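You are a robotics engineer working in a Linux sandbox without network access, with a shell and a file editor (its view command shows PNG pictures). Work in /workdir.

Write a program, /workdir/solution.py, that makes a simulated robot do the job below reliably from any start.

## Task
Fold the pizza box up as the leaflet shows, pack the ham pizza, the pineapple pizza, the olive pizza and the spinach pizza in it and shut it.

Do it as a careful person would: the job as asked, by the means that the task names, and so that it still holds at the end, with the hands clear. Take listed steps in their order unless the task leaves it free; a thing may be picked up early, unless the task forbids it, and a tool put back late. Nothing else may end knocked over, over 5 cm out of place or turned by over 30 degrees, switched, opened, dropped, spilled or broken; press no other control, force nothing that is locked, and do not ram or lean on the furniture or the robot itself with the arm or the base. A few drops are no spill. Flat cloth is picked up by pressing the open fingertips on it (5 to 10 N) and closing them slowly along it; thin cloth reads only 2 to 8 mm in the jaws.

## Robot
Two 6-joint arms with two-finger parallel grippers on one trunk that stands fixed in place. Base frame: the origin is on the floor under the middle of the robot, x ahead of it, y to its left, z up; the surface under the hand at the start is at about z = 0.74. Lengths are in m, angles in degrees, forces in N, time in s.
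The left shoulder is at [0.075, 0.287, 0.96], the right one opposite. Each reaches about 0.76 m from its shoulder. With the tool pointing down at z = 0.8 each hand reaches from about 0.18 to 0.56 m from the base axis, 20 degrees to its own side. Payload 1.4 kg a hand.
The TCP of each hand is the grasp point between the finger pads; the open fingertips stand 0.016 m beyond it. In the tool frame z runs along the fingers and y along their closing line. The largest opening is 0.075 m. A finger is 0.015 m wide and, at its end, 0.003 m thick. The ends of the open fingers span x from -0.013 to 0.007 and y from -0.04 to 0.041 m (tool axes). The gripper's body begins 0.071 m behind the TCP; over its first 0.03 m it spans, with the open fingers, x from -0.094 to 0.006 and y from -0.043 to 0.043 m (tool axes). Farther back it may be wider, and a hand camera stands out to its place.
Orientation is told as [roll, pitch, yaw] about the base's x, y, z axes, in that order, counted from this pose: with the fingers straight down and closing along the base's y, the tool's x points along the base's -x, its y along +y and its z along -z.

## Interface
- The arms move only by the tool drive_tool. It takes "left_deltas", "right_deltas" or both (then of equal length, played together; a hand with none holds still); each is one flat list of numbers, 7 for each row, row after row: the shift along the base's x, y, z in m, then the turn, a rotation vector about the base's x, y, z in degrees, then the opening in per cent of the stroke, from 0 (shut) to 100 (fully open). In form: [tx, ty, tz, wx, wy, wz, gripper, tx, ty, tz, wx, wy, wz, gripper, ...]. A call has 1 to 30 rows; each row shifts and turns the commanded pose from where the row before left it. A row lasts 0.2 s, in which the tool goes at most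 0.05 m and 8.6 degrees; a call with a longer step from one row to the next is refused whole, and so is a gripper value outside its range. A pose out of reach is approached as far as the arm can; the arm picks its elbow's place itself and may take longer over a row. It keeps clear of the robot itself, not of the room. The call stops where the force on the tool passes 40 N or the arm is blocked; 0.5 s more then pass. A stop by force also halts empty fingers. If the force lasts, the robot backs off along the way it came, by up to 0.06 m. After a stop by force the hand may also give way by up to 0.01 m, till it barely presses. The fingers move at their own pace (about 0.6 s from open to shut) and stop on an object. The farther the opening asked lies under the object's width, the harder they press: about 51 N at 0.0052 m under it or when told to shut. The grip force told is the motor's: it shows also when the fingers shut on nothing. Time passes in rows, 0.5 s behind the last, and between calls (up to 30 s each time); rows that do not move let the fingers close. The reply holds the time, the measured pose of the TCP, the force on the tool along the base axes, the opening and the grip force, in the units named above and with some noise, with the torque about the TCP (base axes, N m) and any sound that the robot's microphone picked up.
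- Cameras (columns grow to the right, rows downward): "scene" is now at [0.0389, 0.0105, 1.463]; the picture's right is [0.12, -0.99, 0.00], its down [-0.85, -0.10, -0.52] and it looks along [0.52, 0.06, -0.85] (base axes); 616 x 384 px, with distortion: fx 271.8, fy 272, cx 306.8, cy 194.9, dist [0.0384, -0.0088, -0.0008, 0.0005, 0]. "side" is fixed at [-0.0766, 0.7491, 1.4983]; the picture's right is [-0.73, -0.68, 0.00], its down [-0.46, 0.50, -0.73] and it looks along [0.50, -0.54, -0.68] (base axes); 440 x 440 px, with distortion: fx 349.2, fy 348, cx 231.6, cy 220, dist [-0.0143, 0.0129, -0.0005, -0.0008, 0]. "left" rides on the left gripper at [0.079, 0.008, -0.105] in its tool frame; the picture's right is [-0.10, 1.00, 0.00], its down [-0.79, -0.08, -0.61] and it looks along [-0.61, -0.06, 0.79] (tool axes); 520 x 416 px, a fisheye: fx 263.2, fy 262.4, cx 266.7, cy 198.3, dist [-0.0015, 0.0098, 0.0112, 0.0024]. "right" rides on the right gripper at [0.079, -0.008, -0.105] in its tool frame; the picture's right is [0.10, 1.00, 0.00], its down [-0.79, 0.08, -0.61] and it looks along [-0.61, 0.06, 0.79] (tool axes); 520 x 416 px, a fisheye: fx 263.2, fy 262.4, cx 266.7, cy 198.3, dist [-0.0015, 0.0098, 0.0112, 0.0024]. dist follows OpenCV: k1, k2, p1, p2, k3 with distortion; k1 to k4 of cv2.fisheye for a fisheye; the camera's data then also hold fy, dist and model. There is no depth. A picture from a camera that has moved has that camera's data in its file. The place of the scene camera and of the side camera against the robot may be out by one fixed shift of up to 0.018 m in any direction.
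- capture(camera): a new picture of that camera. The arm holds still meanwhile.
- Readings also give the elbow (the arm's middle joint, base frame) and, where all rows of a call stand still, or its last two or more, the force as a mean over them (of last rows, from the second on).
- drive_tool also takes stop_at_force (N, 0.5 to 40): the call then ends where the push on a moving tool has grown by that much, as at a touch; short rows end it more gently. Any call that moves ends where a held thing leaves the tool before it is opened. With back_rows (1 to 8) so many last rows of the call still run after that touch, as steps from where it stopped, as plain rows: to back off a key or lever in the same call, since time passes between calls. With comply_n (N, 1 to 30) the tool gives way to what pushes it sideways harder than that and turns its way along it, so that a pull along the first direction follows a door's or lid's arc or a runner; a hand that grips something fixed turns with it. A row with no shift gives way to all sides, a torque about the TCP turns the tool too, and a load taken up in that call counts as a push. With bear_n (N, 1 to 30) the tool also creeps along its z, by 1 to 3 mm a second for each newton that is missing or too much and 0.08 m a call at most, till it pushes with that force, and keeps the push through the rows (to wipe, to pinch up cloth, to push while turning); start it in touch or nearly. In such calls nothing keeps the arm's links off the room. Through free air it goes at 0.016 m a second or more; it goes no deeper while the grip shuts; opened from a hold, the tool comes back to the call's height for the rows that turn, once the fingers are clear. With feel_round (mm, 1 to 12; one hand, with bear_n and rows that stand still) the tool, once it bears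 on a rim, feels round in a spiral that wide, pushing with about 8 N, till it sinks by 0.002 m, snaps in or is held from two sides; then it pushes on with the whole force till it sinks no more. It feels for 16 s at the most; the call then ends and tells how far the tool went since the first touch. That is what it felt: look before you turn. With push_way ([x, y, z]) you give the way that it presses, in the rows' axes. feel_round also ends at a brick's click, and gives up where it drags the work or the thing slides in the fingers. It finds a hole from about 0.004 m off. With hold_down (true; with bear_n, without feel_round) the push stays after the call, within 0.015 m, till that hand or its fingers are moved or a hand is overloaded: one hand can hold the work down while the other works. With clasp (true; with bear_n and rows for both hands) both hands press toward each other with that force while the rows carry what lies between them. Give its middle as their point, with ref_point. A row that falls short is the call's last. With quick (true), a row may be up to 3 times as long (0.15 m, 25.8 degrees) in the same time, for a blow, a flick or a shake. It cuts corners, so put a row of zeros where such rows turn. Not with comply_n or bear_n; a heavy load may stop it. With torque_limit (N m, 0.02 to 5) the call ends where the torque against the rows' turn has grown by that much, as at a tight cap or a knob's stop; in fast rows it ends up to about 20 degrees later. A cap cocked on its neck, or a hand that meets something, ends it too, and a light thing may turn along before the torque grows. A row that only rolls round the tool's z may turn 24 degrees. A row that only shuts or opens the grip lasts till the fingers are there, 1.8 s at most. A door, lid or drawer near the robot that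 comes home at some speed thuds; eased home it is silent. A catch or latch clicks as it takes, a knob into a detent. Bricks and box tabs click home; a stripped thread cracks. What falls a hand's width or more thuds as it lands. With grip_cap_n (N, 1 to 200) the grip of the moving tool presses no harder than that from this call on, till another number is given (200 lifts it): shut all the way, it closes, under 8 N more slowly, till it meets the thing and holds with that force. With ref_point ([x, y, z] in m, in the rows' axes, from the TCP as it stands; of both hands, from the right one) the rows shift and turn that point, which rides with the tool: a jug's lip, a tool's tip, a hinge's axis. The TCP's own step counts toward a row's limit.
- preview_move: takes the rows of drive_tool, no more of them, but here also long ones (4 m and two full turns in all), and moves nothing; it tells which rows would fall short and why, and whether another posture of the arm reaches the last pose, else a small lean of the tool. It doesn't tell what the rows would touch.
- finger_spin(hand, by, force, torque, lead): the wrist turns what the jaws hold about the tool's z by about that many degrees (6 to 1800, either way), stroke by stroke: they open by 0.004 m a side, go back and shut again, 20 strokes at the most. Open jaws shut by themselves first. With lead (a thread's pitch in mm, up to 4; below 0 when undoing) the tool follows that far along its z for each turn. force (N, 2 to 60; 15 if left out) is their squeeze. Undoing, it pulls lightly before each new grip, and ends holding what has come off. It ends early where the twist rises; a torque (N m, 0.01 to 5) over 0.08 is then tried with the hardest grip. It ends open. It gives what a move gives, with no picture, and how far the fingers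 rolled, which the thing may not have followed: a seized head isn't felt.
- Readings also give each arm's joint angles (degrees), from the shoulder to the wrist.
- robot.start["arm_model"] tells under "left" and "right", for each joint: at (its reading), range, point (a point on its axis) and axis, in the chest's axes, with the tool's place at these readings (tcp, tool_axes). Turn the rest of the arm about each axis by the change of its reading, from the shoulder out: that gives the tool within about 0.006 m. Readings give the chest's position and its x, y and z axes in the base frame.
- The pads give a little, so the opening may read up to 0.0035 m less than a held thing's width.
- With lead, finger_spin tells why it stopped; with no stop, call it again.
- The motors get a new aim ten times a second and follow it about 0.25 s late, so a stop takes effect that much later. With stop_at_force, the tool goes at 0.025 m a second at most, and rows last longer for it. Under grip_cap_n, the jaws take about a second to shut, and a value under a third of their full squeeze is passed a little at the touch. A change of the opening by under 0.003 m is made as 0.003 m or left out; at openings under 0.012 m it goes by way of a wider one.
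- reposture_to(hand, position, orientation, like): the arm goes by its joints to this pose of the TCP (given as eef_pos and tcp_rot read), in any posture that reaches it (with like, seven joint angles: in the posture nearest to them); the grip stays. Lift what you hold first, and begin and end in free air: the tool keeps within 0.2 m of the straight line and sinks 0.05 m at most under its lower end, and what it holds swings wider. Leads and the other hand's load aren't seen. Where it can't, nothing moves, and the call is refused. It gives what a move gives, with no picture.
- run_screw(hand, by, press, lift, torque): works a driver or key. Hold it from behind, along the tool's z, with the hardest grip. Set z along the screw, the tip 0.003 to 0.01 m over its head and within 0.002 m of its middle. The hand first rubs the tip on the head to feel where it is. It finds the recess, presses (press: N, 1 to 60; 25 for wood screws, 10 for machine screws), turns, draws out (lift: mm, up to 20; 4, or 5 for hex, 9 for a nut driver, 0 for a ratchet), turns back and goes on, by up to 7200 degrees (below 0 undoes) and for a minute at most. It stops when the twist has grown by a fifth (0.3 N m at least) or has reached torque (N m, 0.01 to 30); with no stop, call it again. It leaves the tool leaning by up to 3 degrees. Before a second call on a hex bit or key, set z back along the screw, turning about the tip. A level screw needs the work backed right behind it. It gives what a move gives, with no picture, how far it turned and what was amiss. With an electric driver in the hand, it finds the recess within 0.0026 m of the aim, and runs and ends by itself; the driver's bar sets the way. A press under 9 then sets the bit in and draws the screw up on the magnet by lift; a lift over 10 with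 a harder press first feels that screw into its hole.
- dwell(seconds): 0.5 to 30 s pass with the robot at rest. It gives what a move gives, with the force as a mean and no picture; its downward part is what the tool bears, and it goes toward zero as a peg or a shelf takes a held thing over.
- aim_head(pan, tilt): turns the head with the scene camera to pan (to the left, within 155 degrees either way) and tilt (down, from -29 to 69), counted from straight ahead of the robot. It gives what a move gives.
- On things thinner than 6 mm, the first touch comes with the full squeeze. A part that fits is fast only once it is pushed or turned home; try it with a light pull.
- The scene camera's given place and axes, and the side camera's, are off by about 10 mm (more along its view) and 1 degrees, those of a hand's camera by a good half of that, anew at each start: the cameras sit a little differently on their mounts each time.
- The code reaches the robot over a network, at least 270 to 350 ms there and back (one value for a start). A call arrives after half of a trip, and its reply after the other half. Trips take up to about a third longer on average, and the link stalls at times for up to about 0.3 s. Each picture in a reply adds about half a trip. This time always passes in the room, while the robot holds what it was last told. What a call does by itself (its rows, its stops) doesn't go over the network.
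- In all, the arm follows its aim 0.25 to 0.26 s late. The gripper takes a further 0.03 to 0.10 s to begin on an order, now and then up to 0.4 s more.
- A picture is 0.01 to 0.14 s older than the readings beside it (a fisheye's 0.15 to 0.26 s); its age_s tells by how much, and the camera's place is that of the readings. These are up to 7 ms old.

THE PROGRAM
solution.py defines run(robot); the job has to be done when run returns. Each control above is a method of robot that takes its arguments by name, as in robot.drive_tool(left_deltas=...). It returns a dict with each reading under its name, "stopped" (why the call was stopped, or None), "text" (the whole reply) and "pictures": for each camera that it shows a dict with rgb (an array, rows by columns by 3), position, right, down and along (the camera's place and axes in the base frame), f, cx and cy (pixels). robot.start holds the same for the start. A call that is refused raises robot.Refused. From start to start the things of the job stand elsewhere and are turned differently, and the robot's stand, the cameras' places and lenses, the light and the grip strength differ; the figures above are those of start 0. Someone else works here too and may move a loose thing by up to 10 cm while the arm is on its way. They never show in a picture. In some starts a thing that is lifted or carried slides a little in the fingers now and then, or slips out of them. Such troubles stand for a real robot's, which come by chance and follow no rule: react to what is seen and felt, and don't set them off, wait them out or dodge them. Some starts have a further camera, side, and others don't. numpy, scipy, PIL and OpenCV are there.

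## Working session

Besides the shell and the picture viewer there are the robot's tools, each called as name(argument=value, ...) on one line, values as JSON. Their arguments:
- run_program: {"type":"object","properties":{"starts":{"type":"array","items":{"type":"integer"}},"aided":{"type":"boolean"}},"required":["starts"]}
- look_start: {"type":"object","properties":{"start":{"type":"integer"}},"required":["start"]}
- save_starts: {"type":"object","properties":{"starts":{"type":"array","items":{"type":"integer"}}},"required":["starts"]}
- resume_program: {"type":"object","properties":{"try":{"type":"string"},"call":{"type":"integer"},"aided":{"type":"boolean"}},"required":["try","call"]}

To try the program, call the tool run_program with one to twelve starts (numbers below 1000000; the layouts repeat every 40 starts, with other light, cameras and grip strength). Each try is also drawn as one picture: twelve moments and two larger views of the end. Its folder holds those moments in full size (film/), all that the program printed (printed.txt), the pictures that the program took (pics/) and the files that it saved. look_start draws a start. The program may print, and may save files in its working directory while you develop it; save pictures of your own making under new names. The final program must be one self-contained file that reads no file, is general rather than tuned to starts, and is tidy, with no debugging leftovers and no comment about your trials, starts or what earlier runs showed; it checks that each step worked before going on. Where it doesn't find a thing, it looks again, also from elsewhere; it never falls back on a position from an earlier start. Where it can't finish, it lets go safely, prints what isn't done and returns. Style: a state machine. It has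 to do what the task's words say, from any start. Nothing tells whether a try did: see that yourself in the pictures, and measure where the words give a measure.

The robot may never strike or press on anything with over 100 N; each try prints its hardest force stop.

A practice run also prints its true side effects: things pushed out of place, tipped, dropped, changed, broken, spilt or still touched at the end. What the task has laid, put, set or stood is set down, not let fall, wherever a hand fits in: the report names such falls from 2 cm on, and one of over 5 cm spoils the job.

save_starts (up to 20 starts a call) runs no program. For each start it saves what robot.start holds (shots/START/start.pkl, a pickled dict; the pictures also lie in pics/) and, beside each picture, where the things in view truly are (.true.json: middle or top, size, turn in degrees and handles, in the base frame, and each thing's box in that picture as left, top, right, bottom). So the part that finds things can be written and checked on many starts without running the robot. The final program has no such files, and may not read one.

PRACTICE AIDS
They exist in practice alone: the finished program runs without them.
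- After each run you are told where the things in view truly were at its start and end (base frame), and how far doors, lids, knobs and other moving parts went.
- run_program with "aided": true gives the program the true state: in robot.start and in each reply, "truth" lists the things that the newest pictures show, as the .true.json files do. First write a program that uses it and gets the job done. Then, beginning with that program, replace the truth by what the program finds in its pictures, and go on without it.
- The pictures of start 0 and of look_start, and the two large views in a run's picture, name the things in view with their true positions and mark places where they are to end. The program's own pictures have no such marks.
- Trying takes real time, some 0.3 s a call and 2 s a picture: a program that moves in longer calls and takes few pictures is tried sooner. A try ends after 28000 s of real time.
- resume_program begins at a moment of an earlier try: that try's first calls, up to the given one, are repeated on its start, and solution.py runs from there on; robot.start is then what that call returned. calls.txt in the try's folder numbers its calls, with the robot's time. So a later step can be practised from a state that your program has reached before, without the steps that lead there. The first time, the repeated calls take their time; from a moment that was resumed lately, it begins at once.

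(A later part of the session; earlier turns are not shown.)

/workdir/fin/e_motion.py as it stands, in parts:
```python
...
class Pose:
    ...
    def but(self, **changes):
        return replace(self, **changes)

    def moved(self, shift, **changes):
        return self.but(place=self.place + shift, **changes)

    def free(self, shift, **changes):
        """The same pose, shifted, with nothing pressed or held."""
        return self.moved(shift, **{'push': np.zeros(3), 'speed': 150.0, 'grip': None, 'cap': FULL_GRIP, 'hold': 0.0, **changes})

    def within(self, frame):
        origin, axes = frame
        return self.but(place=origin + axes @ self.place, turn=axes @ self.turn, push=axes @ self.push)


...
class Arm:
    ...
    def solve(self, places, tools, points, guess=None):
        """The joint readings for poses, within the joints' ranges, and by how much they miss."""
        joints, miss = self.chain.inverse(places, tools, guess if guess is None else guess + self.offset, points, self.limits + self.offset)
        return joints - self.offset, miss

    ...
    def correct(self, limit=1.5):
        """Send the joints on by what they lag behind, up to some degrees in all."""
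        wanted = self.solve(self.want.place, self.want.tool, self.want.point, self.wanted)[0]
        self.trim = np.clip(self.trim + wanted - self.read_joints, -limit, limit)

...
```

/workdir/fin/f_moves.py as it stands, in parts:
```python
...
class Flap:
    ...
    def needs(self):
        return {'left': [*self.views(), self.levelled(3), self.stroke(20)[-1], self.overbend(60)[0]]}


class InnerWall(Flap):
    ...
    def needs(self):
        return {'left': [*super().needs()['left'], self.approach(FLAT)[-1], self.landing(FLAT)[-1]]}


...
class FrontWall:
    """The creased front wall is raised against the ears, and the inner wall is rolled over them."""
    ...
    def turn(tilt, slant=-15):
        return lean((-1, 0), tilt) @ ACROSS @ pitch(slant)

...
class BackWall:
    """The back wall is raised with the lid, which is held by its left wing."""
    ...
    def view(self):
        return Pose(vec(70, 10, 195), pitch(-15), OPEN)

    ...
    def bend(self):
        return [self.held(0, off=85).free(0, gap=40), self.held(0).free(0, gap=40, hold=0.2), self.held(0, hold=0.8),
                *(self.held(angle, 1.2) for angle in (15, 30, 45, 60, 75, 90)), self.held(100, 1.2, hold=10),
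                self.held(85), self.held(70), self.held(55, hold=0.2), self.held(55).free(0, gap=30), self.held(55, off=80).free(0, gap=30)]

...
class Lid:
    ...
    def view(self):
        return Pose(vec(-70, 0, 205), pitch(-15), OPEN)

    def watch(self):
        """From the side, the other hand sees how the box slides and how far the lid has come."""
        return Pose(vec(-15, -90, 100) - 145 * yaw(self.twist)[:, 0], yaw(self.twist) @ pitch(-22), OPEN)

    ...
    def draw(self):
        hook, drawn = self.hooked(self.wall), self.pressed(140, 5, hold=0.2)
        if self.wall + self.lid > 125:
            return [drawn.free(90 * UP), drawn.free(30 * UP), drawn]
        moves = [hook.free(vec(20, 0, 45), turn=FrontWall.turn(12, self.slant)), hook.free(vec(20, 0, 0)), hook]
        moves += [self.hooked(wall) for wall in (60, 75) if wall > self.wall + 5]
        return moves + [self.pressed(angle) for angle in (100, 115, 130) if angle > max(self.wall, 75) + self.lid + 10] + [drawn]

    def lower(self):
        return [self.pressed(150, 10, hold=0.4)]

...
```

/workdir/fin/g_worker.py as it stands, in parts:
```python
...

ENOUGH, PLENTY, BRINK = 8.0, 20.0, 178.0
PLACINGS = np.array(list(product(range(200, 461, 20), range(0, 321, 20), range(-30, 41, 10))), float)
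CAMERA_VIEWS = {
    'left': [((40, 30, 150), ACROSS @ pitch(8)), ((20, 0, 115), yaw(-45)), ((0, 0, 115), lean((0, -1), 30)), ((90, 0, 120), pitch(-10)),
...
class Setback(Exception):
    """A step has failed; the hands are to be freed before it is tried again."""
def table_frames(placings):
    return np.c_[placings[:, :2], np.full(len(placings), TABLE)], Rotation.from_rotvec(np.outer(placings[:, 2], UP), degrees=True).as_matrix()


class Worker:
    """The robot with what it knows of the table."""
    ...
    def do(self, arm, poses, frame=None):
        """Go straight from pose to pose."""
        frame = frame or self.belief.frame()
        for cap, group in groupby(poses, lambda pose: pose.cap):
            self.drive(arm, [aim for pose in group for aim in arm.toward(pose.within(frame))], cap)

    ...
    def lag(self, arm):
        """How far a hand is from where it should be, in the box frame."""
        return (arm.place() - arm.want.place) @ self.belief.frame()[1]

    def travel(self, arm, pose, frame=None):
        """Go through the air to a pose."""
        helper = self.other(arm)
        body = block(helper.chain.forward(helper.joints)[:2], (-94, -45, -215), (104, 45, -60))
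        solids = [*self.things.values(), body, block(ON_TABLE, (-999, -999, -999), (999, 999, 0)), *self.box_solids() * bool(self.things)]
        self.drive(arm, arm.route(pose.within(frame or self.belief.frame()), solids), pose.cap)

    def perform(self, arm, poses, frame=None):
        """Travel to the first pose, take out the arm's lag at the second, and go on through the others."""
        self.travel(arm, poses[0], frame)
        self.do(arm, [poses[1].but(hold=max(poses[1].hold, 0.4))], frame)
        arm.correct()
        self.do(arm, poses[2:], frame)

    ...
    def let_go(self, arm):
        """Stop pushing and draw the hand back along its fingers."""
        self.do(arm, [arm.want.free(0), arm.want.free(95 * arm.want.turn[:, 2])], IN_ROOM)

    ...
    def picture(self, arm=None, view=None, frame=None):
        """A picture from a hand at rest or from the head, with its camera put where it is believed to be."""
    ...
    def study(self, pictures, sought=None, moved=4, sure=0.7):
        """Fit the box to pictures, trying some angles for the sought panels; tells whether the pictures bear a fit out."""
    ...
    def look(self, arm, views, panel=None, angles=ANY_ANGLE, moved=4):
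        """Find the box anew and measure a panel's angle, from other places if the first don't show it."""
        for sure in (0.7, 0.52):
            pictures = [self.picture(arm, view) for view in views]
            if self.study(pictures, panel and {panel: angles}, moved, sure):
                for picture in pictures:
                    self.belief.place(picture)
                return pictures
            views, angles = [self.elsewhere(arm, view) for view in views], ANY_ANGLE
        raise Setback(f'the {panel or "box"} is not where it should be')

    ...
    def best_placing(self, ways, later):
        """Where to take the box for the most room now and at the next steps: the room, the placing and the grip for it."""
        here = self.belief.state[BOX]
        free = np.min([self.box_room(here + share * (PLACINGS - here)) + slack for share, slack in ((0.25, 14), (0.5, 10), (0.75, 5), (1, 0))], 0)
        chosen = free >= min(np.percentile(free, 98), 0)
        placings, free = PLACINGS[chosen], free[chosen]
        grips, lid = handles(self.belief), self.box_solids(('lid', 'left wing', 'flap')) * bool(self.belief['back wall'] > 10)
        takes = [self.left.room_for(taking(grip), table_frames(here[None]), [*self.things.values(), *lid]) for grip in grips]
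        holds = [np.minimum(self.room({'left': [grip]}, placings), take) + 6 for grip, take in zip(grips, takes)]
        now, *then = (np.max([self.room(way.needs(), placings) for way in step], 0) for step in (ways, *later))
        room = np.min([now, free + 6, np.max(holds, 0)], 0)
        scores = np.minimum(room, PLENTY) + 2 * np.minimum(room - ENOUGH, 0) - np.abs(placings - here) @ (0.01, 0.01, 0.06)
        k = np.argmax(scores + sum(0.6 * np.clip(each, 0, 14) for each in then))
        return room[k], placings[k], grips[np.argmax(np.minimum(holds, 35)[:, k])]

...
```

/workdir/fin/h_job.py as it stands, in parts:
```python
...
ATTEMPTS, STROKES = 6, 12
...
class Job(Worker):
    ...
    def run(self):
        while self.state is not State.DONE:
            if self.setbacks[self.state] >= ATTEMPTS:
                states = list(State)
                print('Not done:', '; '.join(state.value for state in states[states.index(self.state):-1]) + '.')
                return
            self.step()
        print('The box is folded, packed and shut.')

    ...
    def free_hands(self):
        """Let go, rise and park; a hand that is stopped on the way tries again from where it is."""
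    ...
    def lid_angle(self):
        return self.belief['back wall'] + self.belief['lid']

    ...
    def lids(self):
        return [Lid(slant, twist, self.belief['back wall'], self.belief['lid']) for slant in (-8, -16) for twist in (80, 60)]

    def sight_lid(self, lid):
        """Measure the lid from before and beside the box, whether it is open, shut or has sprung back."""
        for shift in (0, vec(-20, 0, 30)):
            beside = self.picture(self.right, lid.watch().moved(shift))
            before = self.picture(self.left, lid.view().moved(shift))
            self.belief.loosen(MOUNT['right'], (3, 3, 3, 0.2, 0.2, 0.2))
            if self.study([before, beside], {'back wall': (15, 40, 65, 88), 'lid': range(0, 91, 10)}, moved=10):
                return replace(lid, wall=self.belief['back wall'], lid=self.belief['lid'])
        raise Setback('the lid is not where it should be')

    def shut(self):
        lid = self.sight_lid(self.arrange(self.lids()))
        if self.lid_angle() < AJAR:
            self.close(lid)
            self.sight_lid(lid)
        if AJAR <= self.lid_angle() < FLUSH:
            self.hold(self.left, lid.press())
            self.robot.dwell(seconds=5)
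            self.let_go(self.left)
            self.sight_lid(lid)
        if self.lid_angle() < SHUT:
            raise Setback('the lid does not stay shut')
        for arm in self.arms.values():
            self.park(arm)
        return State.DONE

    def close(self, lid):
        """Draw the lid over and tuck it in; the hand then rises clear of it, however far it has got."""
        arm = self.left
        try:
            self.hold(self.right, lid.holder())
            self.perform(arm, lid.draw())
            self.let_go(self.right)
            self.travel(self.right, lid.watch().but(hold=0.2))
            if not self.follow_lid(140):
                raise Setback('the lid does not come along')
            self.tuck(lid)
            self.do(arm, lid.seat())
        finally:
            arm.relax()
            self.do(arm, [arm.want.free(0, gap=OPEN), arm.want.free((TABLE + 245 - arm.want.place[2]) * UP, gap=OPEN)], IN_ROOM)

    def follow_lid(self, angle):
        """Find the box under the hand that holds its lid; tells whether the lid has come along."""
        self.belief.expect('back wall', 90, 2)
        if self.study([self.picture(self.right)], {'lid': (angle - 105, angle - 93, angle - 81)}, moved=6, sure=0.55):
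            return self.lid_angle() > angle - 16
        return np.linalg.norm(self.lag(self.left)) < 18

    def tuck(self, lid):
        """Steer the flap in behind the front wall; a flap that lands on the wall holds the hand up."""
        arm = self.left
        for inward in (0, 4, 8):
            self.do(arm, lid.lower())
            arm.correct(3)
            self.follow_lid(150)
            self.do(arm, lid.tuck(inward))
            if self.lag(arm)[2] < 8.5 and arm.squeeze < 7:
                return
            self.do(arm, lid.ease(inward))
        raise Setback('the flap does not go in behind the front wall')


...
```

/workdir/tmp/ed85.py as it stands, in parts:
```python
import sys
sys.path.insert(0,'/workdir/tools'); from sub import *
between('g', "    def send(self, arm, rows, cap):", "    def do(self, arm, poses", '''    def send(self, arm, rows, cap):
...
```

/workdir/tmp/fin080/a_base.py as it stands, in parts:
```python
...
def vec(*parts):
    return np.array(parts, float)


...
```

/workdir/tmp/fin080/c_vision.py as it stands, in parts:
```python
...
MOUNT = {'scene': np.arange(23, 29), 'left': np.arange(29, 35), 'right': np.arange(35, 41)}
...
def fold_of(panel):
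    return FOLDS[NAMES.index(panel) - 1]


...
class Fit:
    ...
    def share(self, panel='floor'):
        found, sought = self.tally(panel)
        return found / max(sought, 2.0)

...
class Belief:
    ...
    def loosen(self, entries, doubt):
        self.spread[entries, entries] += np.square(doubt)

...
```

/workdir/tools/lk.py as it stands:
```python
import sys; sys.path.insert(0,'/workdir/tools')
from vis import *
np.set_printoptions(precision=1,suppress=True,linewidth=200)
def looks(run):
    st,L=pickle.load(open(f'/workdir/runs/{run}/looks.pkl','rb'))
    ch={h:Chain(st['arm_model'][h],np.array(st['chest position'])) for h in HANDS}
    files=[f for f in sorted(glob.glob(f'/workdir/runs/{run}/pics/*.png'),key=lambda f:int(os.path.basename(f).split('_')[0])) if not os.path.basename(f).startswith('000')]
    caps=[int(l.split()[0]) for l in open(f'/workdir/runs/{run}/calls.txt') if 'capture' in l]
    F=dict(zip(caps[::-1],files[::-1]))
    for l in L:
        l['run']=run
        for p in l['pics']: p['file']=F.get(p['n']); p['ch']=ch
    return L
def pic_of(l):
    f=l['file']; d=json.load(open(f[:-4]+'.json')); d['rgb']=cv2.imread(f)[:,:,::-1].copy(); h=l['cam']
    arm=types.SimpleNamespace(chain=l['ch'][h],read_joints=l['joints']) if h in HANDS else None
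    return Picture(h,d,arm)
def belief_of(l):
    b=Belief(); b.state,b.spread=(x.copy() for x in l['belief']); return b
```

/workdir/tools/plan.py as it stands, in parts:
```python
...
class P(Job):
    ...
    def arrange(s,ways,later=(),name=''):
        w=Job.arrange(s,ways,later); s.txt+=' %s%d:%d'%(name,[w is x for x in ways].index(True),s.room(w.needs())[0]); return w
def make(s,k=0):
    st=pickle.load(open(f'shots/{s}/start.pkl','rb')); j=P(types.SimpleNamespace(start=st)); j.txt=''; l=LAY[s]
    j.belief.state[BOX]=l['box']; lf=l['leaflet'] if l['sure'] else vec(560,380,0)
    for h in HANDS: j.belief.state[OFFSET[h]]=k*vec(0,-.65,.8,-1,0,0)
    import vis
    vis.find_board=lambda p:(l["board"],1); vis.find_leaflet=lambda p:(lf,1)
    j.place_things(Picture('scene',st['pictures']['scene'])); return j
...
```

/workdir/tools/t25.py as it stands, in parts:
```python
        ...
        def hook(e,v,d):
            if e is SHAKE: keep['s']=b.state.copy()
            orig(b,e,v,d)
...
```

```bash
cd /workdir && cat > tmp/ed86.py <<'EOF'
import sys; sys.path.insert(0,'/workdir/tools'); from sub import *
sub('f','''        moves = [hook.free(vec(20, 0, 45), turn=FrontWall.turn(12, self.slant)), hook.free(vec(20, 0, 0)), hook]
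''','''        moves = [hook.free(vec(25, 0, z), turn=FrontWall.turn(tilt, self.slant)) for z, tilt in ((76, 20), (58, 16), (25, 8), (0, 0))] + [hook]
''')
sub('h','''        for shift in (0, vec(-20, 0, 30)):
            beside = self.picture(self.right, lid.watch().moved(shift))
            before = self.picture(self.left, lid.view().moved(shift))
            self.belief.loosen(MOUNT['right'], (3, 3, 3, 0.2, 0.2, 0.2))
            if self.study([before, beside], {'back wall': (15, 40, 65, 88), 'lid': range(0, 91, 10)}, moved=10):
                return''','''        anywhere = {'back wall': (15, 40, 65, 88), 'lid': range(0, 91, 10)}
        for shift in (0, vec(-20, 0, 30)):
            beside = self.picture(self.right, lid.watch().moved(shift))
            before = self.picture(self.left, lid.view().moved(shift))
            self.belief.loosen(MOUNT['right'], (3, 3, 3, 0.2, 0.2, 0.2))
            if any(self.study([before, beside], sought, 10, sure) for sought, sure in ((likely, 0.8), (anywhere, 0.7)) if sought):
                return''')
sub('h','''    def sight_lid(self, lid):''','''    def sight_lid(self, lid, likely=None):''')
sub('h','''        lid = self.sight_lid(self.arrange(self.lids()))
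''','''        untouched = {panel: [self.belief[panel]] for panel in ('back wall', 'lid') if not self.setbacks[self.state]}
        lid = self.sight_lid(self.arrange(self.lids()), untouched)
''')
sub('h','''            self.perform(arm, lid.draw())
            self.let_go(self.right)
            self.travel(self.right, lid.watch().but(hold=0.2))
            if not self.follow_lid(140):
                raise Setback('the lid does not come along')
''','''            self.perform(arm, lid.draw())
            self.check_way(arm)
            self.let_go(self.right)
            self.travel(self.right, lid.watch().but(hold=0.2))
            if not self.follow_lid(140):
                raise Setback('the lid does not come along')
''')
sub('h','''    def follow_lid(self, angle):''','''    def check_way(self, arm):
        if np.linalg.norm(self.lag(arm)) > 32:
            raise Setback('the lid stands in the way')

    def follow_lid(self, angle):''')
sub('h','''moved=6, sure=0.55):
            return self.lid_angle() > angle - 16
        return np.linalg.norm(self.lag(self.left)) < 18
''','''moved=6, sure=0.65):
            return self.lid_angle() > angle - 16
        return self.setbacks[self.state] >= 2
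''')
sub('h','''            self.do(arm, lid.lower())
            arm.correct(3)
''','''            self.do(arm, lid.lower())
            self.check_way(arm)
            arm.correct(3)
''')
EOF
python3 tmp/ed86.py && (timeout 200 python3 tools/plan.py 0 0 18 20 > tmp/p1.txt & timeout 200 python3 tools/plan.py 0 22 28 31 > tmp/p2.txt; wait; cat tmp/p1.txt tmp/p2.txt)
```

```text
0 [373. 142.  -2.]  ls3:20 rs1:10 rbe0:25 lbe0:24 >460,120,-10 rfe0:16 lfe0:22 >440,120,10 iw1:17 hk0:19 fw0:9 >240,100,30 lw3:21 rw0:14 fl1:14 >340,120,30 bw0:22 p0:43 p0:43 p0:42 p0:28 lid0:25
   17s
18 [393.  75.  -2.]  ls4:21 rs0:15 rbe0:12 >280,40,10 lbe0:20 >460,40,-10 rfe0:16 lfe0:13 >440,60,10 iw1:13 hk0:21 fw0:8 >220,180,-30 lw2:19 rw2:18 >200,0,30 fl1:19 >320,20,10 bw0:23 p0:43 p1:35 p0:42 p1:42 >320,20,30 lid0:26
   19s
20 [394. 307.  -8.]  ls0:20 rs1:20 >280,220,0 rbe0:13 lbe0:11 >380,180,10 rfe0:4 >420,180,0 lfe0:17 iw0:9 hk0:12 >460,200,-10 fw0:0 >280,140,40 lw3:21 rw0:14 fl1:13 >380,180,20 bw0:23 >300,160,10 p0:33 p1:15 p0:33 p1:27 >340,160,20 lid2:29
   29s
22 [360. 225.   6.]  ls3:20 rs2:17 >300,180,10 rbe0:15 lbe0:24 >380,180,10 rfe0:4 >420,180,0 lfe0:17 iw0:9 hk0:12 >460,160,-10 fw0:3 >200,300,-20 lw0:20 rw0:21 >200,100,40 fl1:18 >360,180,10 bw0:13 >300,160,10 p0:33 p1:15 p0:33 p1:27 >340,180,20 lid2:21
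   24s
28 [430. 242. -12.]  ls0:21 rs0:21 >320,220,-10 rbe0:13 lbe0:20 >420,160,0 rfe0:3 lfe0:17 >440,180,10 iw1:15 hk0:17 >460,160,-10 fw0:3 >280,140,40 lw3:21 rw0:14 fl1:8 >340,140,30 bw0:17 p0:39 p0:43 p0:37 p0:26 lid0:18
   11s
31 [362. 171.  -5.]  ls3:20 rs0:20 rbe0:17 lbe0:23 >460,120,-10 rfe0:16 lfe0:22 >440,120,10 iw1:17 hk0:19 fw0:9 >240,100,30 lw3:21 rw0:14 fl1:14 >340,100,30 bw0:22 p0:43 p0:43 p0:42 p0:43 lid0:24
   17s
```

```bash
cd /workdir && cat > tmp/t87.py <<'EOF'
import sys; sys.path.insert(0,'/workdir/tools')
from lk import *
for s in sys.argv[1:]:
    L=looks(f'080_start{s}')
    l=[l for l in L if len(l['pics'])==2 and l['panel']=='back wall' and len(l['sought'])==2 and len(l['sought']['lid'])>5][0]
    w=Worker.__new__(Worker); w.belief=belief_of(l); w.rigid=l['rigid']
    P=[pic_of(p) for p in l['pics']]
    b0=(w.belief['back wall'],w.belief['lid'])
    fit=w.study(P,{p:[w.belief[p]] for p in ('back wall','lid')},10,0.0)
    print(s,l['n'],'prior %.0f/%.0f'%b0,'truth',l['truth'][[fold_of('back wall'),fold_of('lid')]],'fit',fit and ('%.2f %.2f %.0f/%.0f'%(fit.share(),fit.share('back wall'),w.belief['back wall'],w.belief['lid'])),(w.belief.state[:3]-l['truth'][:3]),flush=True)
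EOF
(python3 tmp/t87.py 70 71 72 75 76 100 > tmp/p1.txt 2>&1 & python3 tmp/t87.py 78 80 84 102 108 > tmp/p2.txt 2>&1; wait; cat tmp/p1.txt tmp/p2.txt); sed -n '/BackWall/,$p' runs/080_start102/dev.txt | cut -c1-150 | head -30
```

```text
70 844 prior 37/1 truth [39.  -0.4] fit 0.91 0.84 36/3 [-4.6  2.4 -0.5]
71 843 prior 37/0 truth [38.1 -0.7] fit 0.92 0.85 37/-0 [ 6.1 -8.6 -1.9]
72 826 prior 37/2 truth [38.5 -0.6] fit 0.93 0.91 37/-0 [ 1.9 10.1  2.2]
75 825 prior 36/1 truth [37.6 -0.5] fit 0.88 0.78 39/-4 [-14.    4.3   1.2]
76 977 prior 40/-6 truth [38.7 -0.6] fit 0.94 0.92 40/-3 [ 3.9  2.7 -0.5]
100 964 prior 41/-3 truth [39.5 -0.3] fit 0.86 0.79 39/-1 [ 4.6 -0.9  0.2]
78 913 prior 37/2 truth [38.3 -0.7] fit 0.91 0.88 36/0 [10.7 -5.5 -0.6]
80 825 prior 37/2 truth [39.4 -0.3] fit 0.91 0.91 40/-2 [ 3.1  1.6 -0.1]
84 866 prior 34/1 truth [36.2 -0.9] fit 0.93 0.90 34/1 [-6.9  1.1  0.2]
102 1021 prior 18/18 truth [16.2 20.8] fit 0.94 0.91 19/17 [ 19.2 -11.8  -2.5]
108 852 prior 40/-2 truth [39.1 -0.4] fit 0.91 0.88 37/0 [12.3 -7.3 -1.9]
877 ARRANGE BackWall  0 room -64
878 go L[92 -6 186] e[-4 5 -9] F[1 -1 5] w75/0 |  
880 SEE 880 left back wall sh 0.91 0.87 a=2 err [ 31.2 -14.3  -2.1] lw+16 rw+7 0.4s
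881 go R[-28 -106 83] e[-1 -1 1] F[6 5 -2] w0/46 |  
882 do R[-14 -72 13] e[1 -4 1] F[5 5 -2] w0/46 |  
883 do R[-13 -63 7] e[1 1 4] F[5 6 -3] w0/46 |  
884 do R[-16 -65 3] e[-2 -1 0] F[-2 0 -16] w0/46 |  
885 go L[224 74 29] e[-52 16 -58] F[3 0 0] w40/0 |  
886 do L[251 67 -18] e[-25 9 -37] F[-6 1 2] w40/0 |  
889 do L[108 63 131] e[-13 27 -22] F[3 -7 -1] w3/14 | 320 167 25 lid=50 lw=78 flap=75
890 do L[175 65 120] e[-28 1 -20] F[10 -2 3] w4/13 | 343 159 14 lid=40 lw=82
891 do L[152 71 183] e[3 -2 8] F[-6 1 -1] w30/0 | 345 157 13 bw=15
892 do R[-22 -86 89] e[3 9 2] F[-6 -4 0] w0/46 | 345 159 13 
893 go R[-243 -579 244] e[-1 1 4] F[-4 3 -2] w75/0 |  lid=21 flap=72
894 go L[102 -2 192] e[0 2 -3] F[6 -6 4] w75/0 |  
896 SEE 896 left back wall sh 0.98 0.96 a=15/22 err [ 19.9 -14.   -1.8] lw+21 rw+8 flap+6 3.1s
896 == BACK_WALL 2013s [345 159 13] bw=15 lid=21 lw=81 flap=72
897 CHECKPOINT PACK
897 CARRY [300. 160.  10.] [35. 94. 28.]
898 go L[52 45 111] e[-1 0 -2] F[-5 3 0] w75/0 |  
900 SEE 900 left  sh 0.92 err [ 17.9 -14.2  -1.8] rw+8 flap+6 1.5s
901 go L[49 78 81] e[-3 3 -2] F[-2 1 0] w40/0 |  
902 do L[48 78 25] e[-4 3 -3] F[3 0 -3] w40/0 |  
903 do L[50 76 27] e[1 -1 -1] F[-3 1 3] w2/26 | 348 158 13 
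904 do L[52 79 28] e[1 -2 0] F[-4 3 3] w2/26 | 285 169 12 
905 do L[62 76 94] e[12 -5 1] F[1 1 4] w26/0 |  
906 go L[51 52 112] e[2 1 -1] F[4 -3 1] w75/0 |  
908 SEE 908 left  sh 0.94 err [ 17.5 -11.2  -2.6] rs+3 rw+8 flap+6 0.2s
908 ARRANGE Slot  0 room 25
909 go L[13 295 240] e[-2 1 0] F[1 1 4] w75/0 |  
```

```bash
cd /workdir && cat > tmp/ed87.py <<'EOF'
import sys; sys.path.insert(0,'/workdir/tools'); from sub import *
sub('h','''            if any(self.study([before, beside], sought, 10, sure) for sought, sure in ((likely, 0.8), (anywhere, 0.7)) if sought):
''','''            if any(self.study([before, beside], sought, moved=10) for sought in (likely, anywhere) if sought):
''')
sub('h','''            if self.setbacks[self.state] >= ATTEMPTS:
                states = list(State)
''','''            if self.setbacks[self.state] >= ATTEMPTS or self.clock > PATIENCE:
                self.free_hands()
                states = list(State)
''')
sub('g','''ENOUGH, PLENTY, BRINK = 8.0, 20.0, 178.0
''','''ENOUGH, PLENTY, BRINK = 8.0, 20.0, 178.0
PATIENCE = 3600  # seconds, after which the job is given up
''')
sub('g','''        for sure in (0.7, 0.52):
''','''        if self.clock > PATIENCE:
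            raise Setback('the time is up')
        for sure in (0.7, 0.52):
''')
sub('g','''        room = np.min([now, free + 6, np.max(holds, 0)], 0)
''','''        beyond = np.max([self.room(way.needs(), placings + (15, 0, 0)) for way in ways], 0)
        room = np.min([now, beyond + 35, free + 6, np.max(holds, 0)], 0)
''')
EOF
python3 tmp/ed87.py && (timeout 200 python3 tools/plan.py 0 0 18 20 > tmp/p1.txt & timeout 200 python3 tools/plan.py 0 22 28 31 > tmp/p2.txt; wait; cat tmp/p1.txt tmp/p2.txt); grep -h ARRANGE runs/080_*/dev.txt | awk '{print $3, $NF}' | sort -k2 -n | head -24 | tr '\n' ';'
```

```text
0 [373. 142.  -2.]  ls3:20 rs1:10 rbe0:25 lbe0:24 >460,100,-10 rfe0:15 lfe0:23 >440,120,10 iw1:17 hk0:19 fw0:9 >240,100,30 lw3:21 rw0:14 fl1:14 >340,120,30 bw0:22 p0:43 p0:43 p0:42 p0:28 lid0:25
   26s
18 [393.  75.  -2.]  ls4:21 rs0:15 rbe0:12 >280,40,10 lbe0:20 >460,40,-10 rfe0:16 lfe0:13 >440,60,10 iw1:13 hk0:21 fw0:8 >220,180,-30 lw2:19 rw2:18 >200,0,30 fl1:19 >320,20,10 bw0:23 p0:43 p1:35 p0:42 p1:42 >320,20,30 lid0:26
   40s
20 [394. 307.  -8.]  ls0:20 rs1:20 >280,220,0 rbe0:13 lbe0:11 >380,160,10 rfe0:4 >420,180,0 lfe0:17 iw0:9 hk0:12 >460,220,-20 fw0:-7 >280,140,40 lw3:21 rw0:14 fl1:13 >340,140,40 bw0:18 p0:42 p0:43 p0:37 p1:26 lid0:27
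   21s
22 [360. 225.   6.]  ls3:20 rs2:17 >300,200,0 rbe0:14 lbe0:22 >400,160,0 rfe0:4 >420,180,0 lfe0:17 iw0:9 hk0:12 >460,160,-10 fw0:3 >200,300,-20 lw0:20 rw0:21 >200,100,40 fl1:18 >320,260,-10 bw0:12 >300,160,0 p0:25 >340,160,0 p1:39 p0:26 p1:31 >340,180,20 lid2:21
   47s
28 [430. 242. -12.]  ls0:21 rs0:21 >300,180,10 rbe0:14 lbe0:24 >420,160,0 rfe0:3 lfe0:17 >440,180,10 iw1:15 hk0:17 >460,160,-10 fw0:3 >280,140,40 lw3:21 rw0:14 fl1:8 >340,140,30 bw0:17 p0:39 p0:43 p0:37 p0:26 lid0:18
   20s
31 [362. 171.  -5.]  ls3:20 rs0:20 rbe0:17 lbe0:23 >460,100,-10 rfe0:16 lfe0:23 >440,120,10 iw1:17 hk0:19 fw0:9 >240,100,30 lw3:21 rw0:14 fl1:14 >340,100,30 bw0:22 p0:43 p0:43 p0:42 p0:43 lid0:24
   24s
BackWall -65;BackWall -64;Ear -32;Lid -7;FrontWall -1;Ear 0;Ear 0;InnerWall 0;InnerWall 0;FrontWall 1;Lid 1;FrontWall 2;Flap 4;FrontWall 5;Ear 6;FrontWall 6;FrontWall 7;InnerWall 7;Ear 8;Ear 8;Flap 8;InnerWall 8;InnerWall 8;Ear 9;
```

```bash
cd /workdir && sed -n 1,119p fin/c_vision.py && cat fin/d_scene.py && sed -n '1,/^class LidFlap/p' fin/f_moves.py
```

```text
# ---------------------------------------------------------------- pictures

PLATFORM = (165.0, 880.0)
FINGERTIPS = np.array([(6, -39.5, 16), (6, 39.5, 16)], float)
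FINGER_SHADE = np.array([(-0.06, -0.03), (0.04, -0.05), (0.6, 0.6), (0.79, 0.75), (0.79, 2), (-0.6, 2), (-0.6, 0.92), (-0.06, 0.92)])


class Picture:
    """One picture with its lens, its light and its hue, which tells card from wood."""

    def __init__(self, name, data, arm=None):
        self.name, self.rgb = name, np.asarray(data['rgb'])
        self.fisheye, self.lens = data['model'] == 'fisheye', np.array(data['dist'], float)
        self.matrix = np.array([(data['f'], 0, data['cx']), (0, data['fy'], data['cy']), (0, 0, 1)], float)
        self.eye = 1000 * np.array(data['position'])
        self.axes = Rotation.from_matrix(np.array([data['right'], data['down'], data['along']]).T).as_matrix()
        self.arm, self.joints = arm, arm and arm.read_joints
        tcp, tool = arm.chain.forward(self.joints)[:2] if arm else (np.zeros(3), np.eye(3))
        self.mount = (self.eye - tcp) @ tool, tool.T @ self.axes
        self.colour = np.log(cv2.GaussianBlur(self.rgb.astype(np.float32), (0, 0), 0.7) + 4)
        self.light, self.hue = self.colour.mean(2), self.colour @ np.float32([1, -1.35, 0.35])
        self.warmth = self.colour[..., 0] - self.colour[..., 2]
        self.clear = np.ones(self.light.shape, np.float32)

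    def project(self, points):
        x, y, z = np.moveaxis((points - self.eye) @ self.axes, -1, 0)
        k = self.lens
        if self.fisheye:
            off = np.hypot(x, y) + 1e-9
            angle = np.minimum(np.arctan2(off, z), 1.6)
            scale = angle * np.polyval([*k[3::-1], 1], angle ** 2) / off
            flat = np.stack([x * scale, y * scale], -1)
        else:
            a, b = x / np.maximum(z, 1), y / np.maximum(z, 1)
            square = np.minimum(a * a + b * b, 3)
            scale = np.polyval([k[4], k[1], k[0], 1], square) + 2 * k[2] * b + 2 * k[3] * a
            flat = np.stack([a * scale + k[3] * square, b * scale + k[2] * square], -1)
        return flat * self.matrix.diagonal()[:2] + self.matrix[:2, 2]

    def rates(self, points):
        """How far points move in the picture for each mm along x, y and z."""
        return np.swapaxes(self.project(points[:, None] + np.eye(3)) - self.project(points)[:, None], 1, 2)

    @staticmethod
    def sample(layer, pixels):
        flat = pixels.reshape(len(pixels), -1, 2).astype(np.float32)
        return cv2.remap(layer, flat, None, cv2.INTER_LINEAR).reshape(pixels.shape[:-1] + layer.shape[2:])

    def shade_fingers(self, tips):
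        along = tips[1] - tips[0]
        down = vec(-along[1], along[0])
        self.clear[:] = 1
        for tip, outward in zip(tips, (-along, along)):
            cv2.fillPoly(self.clear, [np.int32(tip + FINGER_SHADE @ [outward, down])], 0)

    def lines(self, pixels, normals, weights, scale, on_wood, flatness, reach):
        """Offsets and strengths of the four best lines that run beside each mark; a crease that is hardly bent shows as a soft line."""
        faint, slight = flatness[:, None] > 0.9, flatness[:, None] > 0.62
        steps = np.arange(-reach - 5, reach + 5.1, 0.5)
        grid = pixels[:, :, None] + steps[:, None] * normals[:, None, None]
        weights = weights[:, :, None] / weights.sum(1)[:, None, None]
        light, hue, clear = ((self.sample(layer, grid) * weights).sum(1) for layer in (self.light, self.hue, self.clear))

        def slope(profile, width, order):
            return gaussian_filter1d(profile, 2 * width, order=order) * (2 * width) ** order

        sharp = np.maximum(np.abs(slope(light, 1, 1)) / 0.07, slope(light, 1.2, 2) / 0.04)
        soft = np.where(scale[:, None] > 0.8, slope(light, 2.2, 2), slope(light, 1.3, 2)) / 0.011
        wood = np.maximum(slope(hue, 1.5, 1), 0) / 0.01 + 0.6 * np.minimum(sharp, 1)
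        response = np.select([faint, slight, on_wood[:, None]], [soft, np.maximum(np.minimum(soft, 3), sharp), wood], sharp)
        usable = cv2.erode(np.uint8(clear > 0.99), np.ones((1, 11), np.uint8))[:, 10:-10] > 0
        before, here, after = response[:, 9:-11], response[:, 10:-10], response[:, 11:-9]
        peaks = np.where(usable & (here > before) & (here >= after), np.maximum(here, 0), 0)
        places = steps[10:-10] + 0.25 * (before - after) / np.minimum(before - 2 * here + after, -1e-6)
        strength = peaks ** 3 / (1 + peaks ** 3) / (1 + faint * (peaks / 5.5) ** 6)
        best = np.argsort(-strength)[:, :4]
        return np.take_along_axis(places, best, 1), np.take_along_axis(strength, best, 1), strength.sum(1) / (2 * reach)


def fingertip(pictures, guess):
    """The top of the finger near a pixel, or None: it is what stays dark while the scene behind it changes."""
    corner = np.int32(guess) - 32
    patch = np.mean(np.sort([picture.rgb[corner[1]:corner[1] + 64, corner[0]:corner[0] + 64, 0] for picture in pictures], 0)[-3:], 0)
    patch = cv2.resize(cv2.GaussianBlur(patch, (0, 0), 0.7), None, fx=4, fy=4, interpolation=cv2.INTER_CUBIC)
    dark, bright = np.percentile(patch, [2, 40])
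    disc = cv2.getStructuringElement(cv2.MORPH_ELLIPSE, (13, 13))
    labels = cv2.connectedComponents(cv2.morphologyEx(np.uint8(patch < (dark + bright) / 2), cv2.MORPH_OPEN, disc))[1]
    rows, columns = np.nonzero(labels == np.bincount(labels[-1], minlength=2)[1:].argmax() + 1)
    if dark > 0.7 * bright or len(rows) == 0 or np.ptp(columns[rows < rows[0] + 12]) > 40:
        return None
    return corner + vec(columns[rows < rows[0] + 12].mean() + 0.5, rows[0]) / 4 - 0.5


def match(rows, offsets, strengths, noise, weights, mean, spread):
    """Beam search for the choice of lines that agrees best with one state; gives its score, mean and spread."""
    scores, means, spreads = np.zeros(1), mean[None], spread[None]
    for i in np.argsort(-strengths[:, 0] * weights):
        gain = spreads @ rows[i]
        variance = gain @ rows[i] + noise[i] ** 2
        misses = offsets[i] - (means @ rows[i])[:, None]
        odds = strengths[i] * np.exp(-0.5 * misses ** 2 / variance[:, None]) / np.sqrt(2 * np.pi * variance[:, None])
        gains = np.log(np.c_[odds + 1e-9, np.full(len(odds), 0.4)])
        settled = variance < 3 * noise[i] ** 2
        gains[settled[:, None] & (gains < gains.max(1, keepdims=True))] = -np.inf
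        totals = (scores[:, None] + weights[i] * gains).ravel()
        keep = np.argsort(-totals)[:60]
        keep = keep[totals[keep] > totals[keep[0]] - 12]
        old, line = np.divmod(keep, gains.shape[1])
        share = (line < odds.shape[1]) / variance[old]
        scores = totals[keep]
        means = means[old] + gain[old] * (share * misses[old, np.minimum(line, odds.shape[1] - 1)])[:, None]
        spreads = spreads[old] - share[:, None, None] * gain[old, :, None] * gain[old, None, :]
    return scores[0], means[0], spreads[0]


# ---------------------------------------------------------------- what is known



# ---------------------------------------------------------------- things on the table

BOARD, BOARD_TOP = 190.0, 10.0
PIZZA_RADIUS, PIZZA_TOP, SAUCE_RADIUS, SAUCE_TOP = 26.0, 18.0, 20.5, 13.0
LEAFLET = (193.0, 420.0, 265.0)
LEAFLET_SLOPE = 0.55


class Plan:
    """A layer of a picture seen from straight above, on a level plane."""

    def __init__(self, picture, layer, low, high, height, cell):
        self.low, self.cell = np.array(low, float), cell
        xs, ys = (np.arange(a, b, cell) for a, b in zip(low, high))
        pixels = picture.project(np.stack(np.meshgrid(xs, ys, TABLE + height, indexing='ij'), -1)[:, :, 0])
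        self.values = np.where(picture.sample(picture.clear, pixels) > 0.99, picture.sample(layer, pixels), np.nan)

    def beside(self, offset):
        """The plan's values at that offset from each cell."""
        shift = np.float32([(1, 0, offset[1] / self.cell), (0, 1, offset[0] / self.cell)])
        return cv2.warpAffine(self.values, shift, self.values.shape[::-1], None, cv2.WARP_INVERSE_MAP | cv2.INTER_LINEAR, 0, np.nan)

    def peak(self, scores):
        """The place of the highest score, and that score."""
        cell = np.unravel_index(scores.argmax(), scores.shape)
        near = np.argwhere(scores > scores[cell] - 0.03)
        near = near[np.abs(near - cell).max(1) < 4]
        return self.low + self.cell * near.mean(0), scores[cell]

    def outline(self, edges, contrast, headings):
        """Where an outline lies whose inside is higher by the contrast: x, y, heading and a score up to 1."""
        best = vec(0, 0, 0), -1.0
        for heading in headings:
            turn, scores = yaw(heading), 0
            for point, inward in edges:
                step = self.beside(turn @ (point + 7 * inward)) - self.beside(turn @ (point - 7 * inward))
                scores = scores + np.nan_to_num(np.clip(step / contrast, -1, 1))
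            place, score = self.peak(scores / len(edges))
            if score > best[1]:
                best = vec(*place, heading), score
        return best


def edges_along(*corners):
    """Points along a line of corners that runs counter-clockwise, each with the way inward."""
    edges = []
    for a, b in zip(corners, corners[1:]):
        a, b = vec(*a, 0), vec(*b, 0)
        count = max(round(np.linalg.norm(b - a) / 24), 1)
        edges += [(a + (b - a) * (k + 0.5) / count, unit(np.cross(UP, b - a))) for k in range(count)]
    return edges


def find_box(picture, belief):
    """Where the silhouette of the box, as it is folded now, stands out from the wood."""
    origin, axes = belief.frame()
    mask = np.zeros((500, 500), np.uint8)
    for outline, turn, shift in zip(BLANK.outlines, *BLANK.pose(origin, axes, belief.state[FOLDS])[:2]):
        rays = outline @ turn.T + shift - picture.eye
        shadow = (picture.eye - rays * (picture.eye[2] - TABLE - CARD) / rays[:, 2:] - origin) @ axes
        cv2.fillConvexPoly(mask, np.int32(shadow[:, :2] / 2 + 200.5), 1)
    mask = cv2.morphologyEx(mask, cv2.MORPH_CLOSE, np.ones((5, 5), np.uint8))
    contour = max(cv2.findContours(mask, cv2.RETR_EXTERNAL, cv2.CHAIN_APPROX_SIMPLE)[0], key=len)
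    corners = 2.0 * (cv2.approxPolyDP(contour, 2.5, True)[::-1, 0] - 200)
    plan = Plan(picture, -picture.hue, (50, -350), (950, 650), CARD, 5)
    return plan.outline(edges_along(*corners, corners[0]), 0.04, range(-60, 61, 3))[0]


def find_board(picture):
    plan = Plan(picture, picture.hue, (100, -550), (800, 300), BOARD_TOP, 4)
    return plan.outline(edges_along(*BOARD / 2 * vec((-1, -1), (1, -1), (1, 1), (-1, 1), (-1, -1))), 0.08, range(-45, 45, 3))


def find_leaflet(picture):
    """The leaflet is told by the right front corner of its white foot."""
    plan = Plan(picture, -picture.warmth, (250, 50), (950, 800), 2, 5)
    return plan.outline(edges_along((0, 220), (0, 0), (LEAFLET[0] - 20, 0)), 0.35, range(-30, 41, 3))


def find_pizzas(picture, low, high, base):
    """Pizzas that lie at a height, told by their dark rings of sauce: places and scores, the best first."""
    green, warmth = (Plan(picture, layer, low, high, base + SAUCE_TOP, 1.5) for layer in (picture.colour[..., 1], picture.warmth))
    scores, bearings = 0, range(0, 360, 12)
    for bearing in bearings:
        way = vec(cos(bearing), sin(bearing))
        ring = (green.beside(way * (SAUCE_RADIUS + 3.5)) + green.beside(way * (SAUCE_RADIUS - 4.5))) / 2 - green.beside(way * SAUCE_RADIUS)
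        scores = scores + np.nan_to_num(np.clip(ring / 0.2, -0.5, 1) * (warmth.beside(way * SAUCE_RADIUS) > 0.7)) / len(bearings)
    found = []
    for _ in range(6):
        place, score = green.peak(scores)
        found.append((place, score))
        cv2.circle(scores, np.int32((place - low) / green.cell)[::-1], int(1.6 * PIZZA_RADIUS / green.cell), -1, -1)
    return found


# ---------------------------------------------------------------- the moves, in the box frame

LEFT, RIGHT, FRONT, BACK = 1, -1, -1, 1
WALL, FLAT, STEEP = 48.0, 9.0, 20.0
SIDE_NAMES, END_NAMES = {LEFT: 'left', RIGHT: 'right'}, {FRONT: 'front', BACK: 'back'}
ACROSS = yaw(-90)


def press(place, turn, force):
    """Shut fingers come along their axis and hold the floor down."""
    down = Pose(vec(*place, CARD), turn, speed=40)
    return [down.free(90 * turn[:, 2]), down.free(16 * turn[:, 2], hold=0.2), down, down.but(push=-force * UP, hold=0.2)]


@dataclass
class Flap:
    """A panel that one hand folds: one finger holds the card down inside the crease, the other rolls the panel over."""
    panel: str
    hinge: np.ndarray
    out: np.ndarray
    width: float
    turn: np.ndarray
    goal: float
    slack: float = 4.0  # by so much the goal is lowered, the first two times that the panel has been bent far over
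    deepest: float = 31.0
    roll: float = 48.0
    force: float = 21.0

    def pose(self, inset, roll, gap, load=1.0, z=CARD, share=0.0, **more):
        turn, inner = lean(self.out, roll) @ self.turn, -np.sign(self.turn[:, 1] @ self.out)
        place = self.hinge - inset * self.out + z * UP - inner * share * gap * turn[:, 1]
        return Pose(place, turn, gap, inner * (1 - 2 * share), -load * self.force * (UP + 0.15 * self.out), **more)

    def views(self):
        """From one side alone, the panel's edge looks the same at two angles."""
        return [Pose(self.hinge + offset * self.out + 95 * UP, self.turn, OPEN) for offset in (-62, 18)]

    def inset(self, angle):
        return min(23, 65 - self.width) if angle < FLAT else min(self.deepest, 69 - self.width * cos(angle))

    def approach(self, angle):
        inset = self.inset(angle) - 5
        above = self.pose(inset, 2, OPEN, 0, 22 + self.width * sin(angle), hold=0.2)
        return [above.free(40 * UP), above, self.pose(inset, 2, OPEN, 0, 8, speed=80)]

    def levelled(self, roll):
        return self.pose(self.inset(0), roll, min(self.inset(0) + self.width + 9, OPEN), share=0.3, hold=0.2)

    def pinch(self, roll):
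        """The edge of the flat panel is pinched against the grip of the pressing finger."""
        return self.pose(self.inset(0), roll, self.inset(0) + self.width, share=0.3, grip=self.width + 2, cap=0.62 * self.force)

    def lift(self, inset, gap, misses):
        """Too hard a pinch makes the inner finger slip, too light a one loses the edge."""
        return [self.pose(inset, -32, gap - 3, 0.95, grip=self.width + 2, cap=11 + 1.5 * (misses % 4))]

    def landing(self, angle):
        inset, roll = self.inset(angle), np.interp(angle, (10, 25), (-1, -2.5))
        return [self.pose(inset, roll, OPEN, 0, 0, speed=60), self.pose(inset, roll, OPEN, 0.95, hold=0.2)]

    def span(self, angle):
        return self.inset(angle) + self.width * cos(angle)

    def stroke(self, angle):
        """The outer finger takes the slanting panel along."""
        inset, pinch = self.inset(angle), {'grip': 0, 'cap': 8.5}
        return [*self.landing(angle), self.pose(inset, -5, self.span(angle), 0.95, **pinch), self.pose(inset, -43, 46, 0.9, hold=0.8, **pinch)]

    def is_over(self, angle, gap):
        """Whether the jaws have closed over the panel, instead of sticking on its edge."""
        return angle > STEEP and gap < 0.73 * self.inset(angle) + 0.45 * self.width

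    def overbend(self, angle):
        """The panel goes far over, and is held there for the card to yield."""
        return [self.pose(self.inset(angle), -self.roll, 20, 0.8, grip=0, cap=0.9 * self.force, hold=11)]

    def leave(self, inset, roll, gap):
        """The push ends where the inner finger has come to stand, or it would drag the box."""
        return [self.pose(inset, 0.8 * roll, max(gap + 6, 48), 0.5), self.pose(inset, 0.45 * roll, 70, 0), self.pose(inset + 3, -3, OPEN, 0, 14),
                self.pose(max(inset, 20), 0, OPEN, 0, 90)]

    def needs(self):
        return {'left': [*self.views(), self.levelled(3), self.stroke(20)[-1], self.overbend(60)[0]]}


class InnerWall(Flap):
    """Till the right one of its two creases has yielded, the inner finger holds the narrow wall top down."""

    def inset(self, angle):
        return 10 if FLAT <= angle < 28 else super().inset(angle)

    def needs(self):
        return {'left': [*super().needs()['left'], self.approach(FLAT)[-1], self.landing(FLAT)[-1]]}


class LidFlap(Flap):
```

```bash
cd /workdir && grep -B12 -A14 -E "ARRANGE BackWall  0 room -65|room -32" runs/080_*/dev.txt | cut -c10-150 | head -70; cat > tmp/t88.py <<'EOF'
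import sys; sys.path.insert(0,'/workdir/tools')
from plan import *
np.set_printoptions(precision=1,suppress=True,linewidth=200)
j=make(22,0); b=BackWall()
for x in (350,360,365,370,372,375,380,390):
    fr=table_frames(np.array([(x,160,10.)])); out=[]
    for p in b.needs()['left']+[b.bend()[0]]:
        q=p.within((fr[0][0],fr[1][0])); r,m=j.left.solve(q.place,q.tool,q.point); out.append('%.0f(%.0f)'%(m,r[2]))
    print(x,out,j.left.limits[:,2], j.left.limits[:,1])
EOF
python3 tmp/t88.py
```

```text
start108/dev.txt-235 CHECKPOINT EARS
start108/dev.txt-235 CARRY [380. 180.  10.] [35. 94. 28.]
start108/dev.txt-236 go R[-43 -663 246] e[1 2 6] F[-6 2 -2] w75/0 |  
start108/dev.txt-237 go L[51 63 115] e[0 4 2] F[-6 0 -1] w75/0 |  
start108/dev.txt-239 SEE 239 left  sh 0.94 err [15.7 -4.2 -1.1] lfe+11 rbe+5 0.2s
start108/dev.txt-240 go L[47 89 81] e[-5 -1 -2] F[-1 1 -2] w40/0 |  
start108/dev.txt-241 do L[48 88 27] e[-4 -1 -1] F[0 0 -3] w40/0 |  
start108/dev.txt-242 do L[49 91 29] e[4 0 1] F[7 2 -1] w2/25 | 292 203 0 ls=90
start108/dev.txt-243 do L[47 86 28] e[3 4 0] F[8 -3 0] w2/25 | 371 189 11 
start108/dev.txt-244 do L[55 85 95] e[11 2 2] F[0 -1 3] w26/0 |  ls=85
start108/dev.txt-245 go L[44 56 114] e[1 3 1] F[0 -1 3] w75/0 |  
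start108/dev.txt-247 SEE 247 left  sh 0.88 err [14.3 -6.1 -0.9] lfe+11 0.4s
start108/dev.txt:247 ARRANGE Ear right front ear 0 room -32
start108/dev.txt-248 go L[-79 287 236] e[-2 -4 -4] F[1 1 4] w75/0 |  
start108/dev.txt-249 go R[-45 -40 104] e[-8 -2 -1] F[9 8 0] w75/0 |  
start108/dev.txt-252 go R[-87 -87 102] e[-4 0 -3] F[-8 -8 0] w75/0 |  
start108/dev.txt-254 SEE 254 right right front ear sh 0.86 0.82 a=-5 err [11.8 -6.6 -0.9]  1.5s
start108/dev.txt-255 go L[8 68 81] e[-4 4 -3] F[0 -1 -2] w0/46 |  
start108/dev.txt-256 do L[9 36 7] e[-2 5 -5] F[-2 -2 -2] w0/46 |  
start108/dev.txt-257 do L[11 25 6] e[0 -1 3] F[1 -2 -3] w0/44 |  
start108/dev.txt-258 do L[11 29 1] e[0 3 -2] F[0 0 -13] w0/45 |  
start108/dev.txt-259 go R[-106 -129 80] e[0 -2 0] F[-5 -3 1] w0/43 |  
start108/dev.txt-260 do R[-108 -129 9] e[-3 -2 -1] F[0 -1 -4] w0/44 |  
start108/dev.txt-261 do R[-104 -80 75] e[9 7 5] F[0 1 4] w0/43 |  rs=84 rfe=59
start108/dev.txt-262 go R[-39 -36 103] e[1 2 -2] F[7 5 -1] w75/0 |  
start108/dev.txt-265 go R[-89 -86 102] e[-3 1 -3] F[-8 -8 1] w75/0 |  
start108/dev.txt-267 SEE 267 right right front ear sh 0.86 0.76 a=60 err [12.4 -7.9 -1.3]  6.5s

start71/dev.txt-711 == LID_EDGES 1696s [198 70 39] lw=89 rw=94 flap=77
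start71/dev.txt-712 CHECKPOINT BACK_WALL
start71/dev.txt-712 CARRY [360. 100.  10.] [200.   90.5  22. ]
start71/dev.txt-713 go L[199 54 104] e[-3 5 -3] F[-2 5 0] w74/0 |  
start71/dev.txt-715 SEE 715 left  sh 0.96 err [ 7.3 -4.  -1.1] wt+7 iw-5 rw+4 0.2s
start71/dev.txt-716 go L[200 85 74] e[-5 6 -3] F[-2 4 1] w40/0 |  
start71/dev.txt-717 do L[198 88 16] e[-7 9 -6] F[0 0 -2] w40/0 |  
start71/dev.txt-718 do L[198 80 29] e[8 -6 7] F[2 0 4] w2/26 | 214 74 39 
start71/dev.txt-719 do L[202 77 31] e[6 1 9] F[12 -4 0] w2/26 | 365 109 12 
start71/dev.txt-720 do L[205 76 96] e[8 0 9] F[1 -1 3] w26/0 |  
start71/dev.txt-721 go L[194 51 108] e[-1 5 1] F[-1 -1 -1] w75/0 |  
start71/dev.txt-723 SEE 723 left  sh 0.94 err [ 9.2 -8.6 -1.2] wt+7 iw-5 0.2s
start71/dev.txt:723 ARRANGE BackWall  0 room -65
start71/dev.txt-724 go L[72 6 188] e[-6 8 -7] F[-6 4 -1] w75/0 |  
start71/dev.txt-726 SEE 726 left back wall sh 0.85 0.82 a=-1 err [  9.9 -11.   -0.4] wt+7 iw-5 rw+5 0.5s
start71/dev.txt-727 go R[-44 -100 82] e[1 -2 0] F[0 0 -3] w0/43 |  
start71/dev.txt-728 do R[-33 -64 12] e[2 -2 0] F[5 4 -2] w0/43 |  
start71/dev.txt-729 do R[-33 -58 6] e[0 0 3] F[5 5 -4] w0/43 |  
start71/dev.txt-730 do R[-36 -59 2] e[-3 -1 -1] F[-2 1 -19] w0/43 |  
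start71/dev.txt-731 go L[202 94 33] e[-51 21 -53] F[9 -2 -1] w40/0 |  
start71/dev.txt-732 do L[247 78 17] e[-6 5 -3] F[1 1 -3] w40/0 |  
start71/dev.txt-735 do L[73 75 140] e[1 12 -13] F[-3 -3 -3] w3/27 | 358 113 17 lbe=94 rbe=90 lid=5
start71/dev.txt-736 do L[162 79 126] e[-9 4 -14] F[8 -3 0] w2/26 | 366 108 12 lid=9 lw=92
start71/dev.txt-737 do L[120 75 171] e[0 -1 -4] F[-5 2 -1] w30/0 |  bw=39
start71/dev.txt-738 do R[-42 -95 88] e[4 6 2] F[-4 -4 2] w0/43 |  lid=0
start71/dev.txt-739 go R[-241 -530 241] e[0 0 1] F[-1 -1 4] w75/0 |  
start71/dev.txt-740 go L[71 2 191] e[-5 5 -4] F[7 -6 2] w75/0 |  
350 ['0(89)', '0(45)', '0(51)', '0(94)', '0(128)', '0(169)', '0(42)'] [ 23. 174.] [-87. 117.]
360 ['0(86)', '0(35)', '0(44)', '0(90)', '0(126)', '0(167)', '0(30)'] [ 23. 174.] [-87. 117.]
365 ['0(85)', '0(28)', '0(39)', '0(88)', '0(124)', '0(167)', '0(23)'] [ 23. 174.] [-87. 117.]
370 ['0(83)', '24(23)', '0(34)', '0(87)', '0(123)', '0(166)', '49(23)'] [ 23. 174.] [-87. 117.]
372 ['0(83)', '40(23)', '0(31)', '0(86)', '0(123)', '0(165)', '60(23)'] [ 23. 174.] [-87. 117.]
375 ['0(82)', '58(23)', '0(26)', '0(85)', '0(122)', '0(165)', '8(23)'] [ 23. 174.] [-87. 117.]
380 ['0(80)', '10(23)', '1(23)', '0(83)', '0(121)', '0(164)', '14(23)'] [ 23. 174.] [-87. 117.]
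390 ['0(77)', '20(23)', '84(23)', '0(79)', '0(118)', '0(162)', '20(23)'] [ 23. 174.] [-87. 117.]
```

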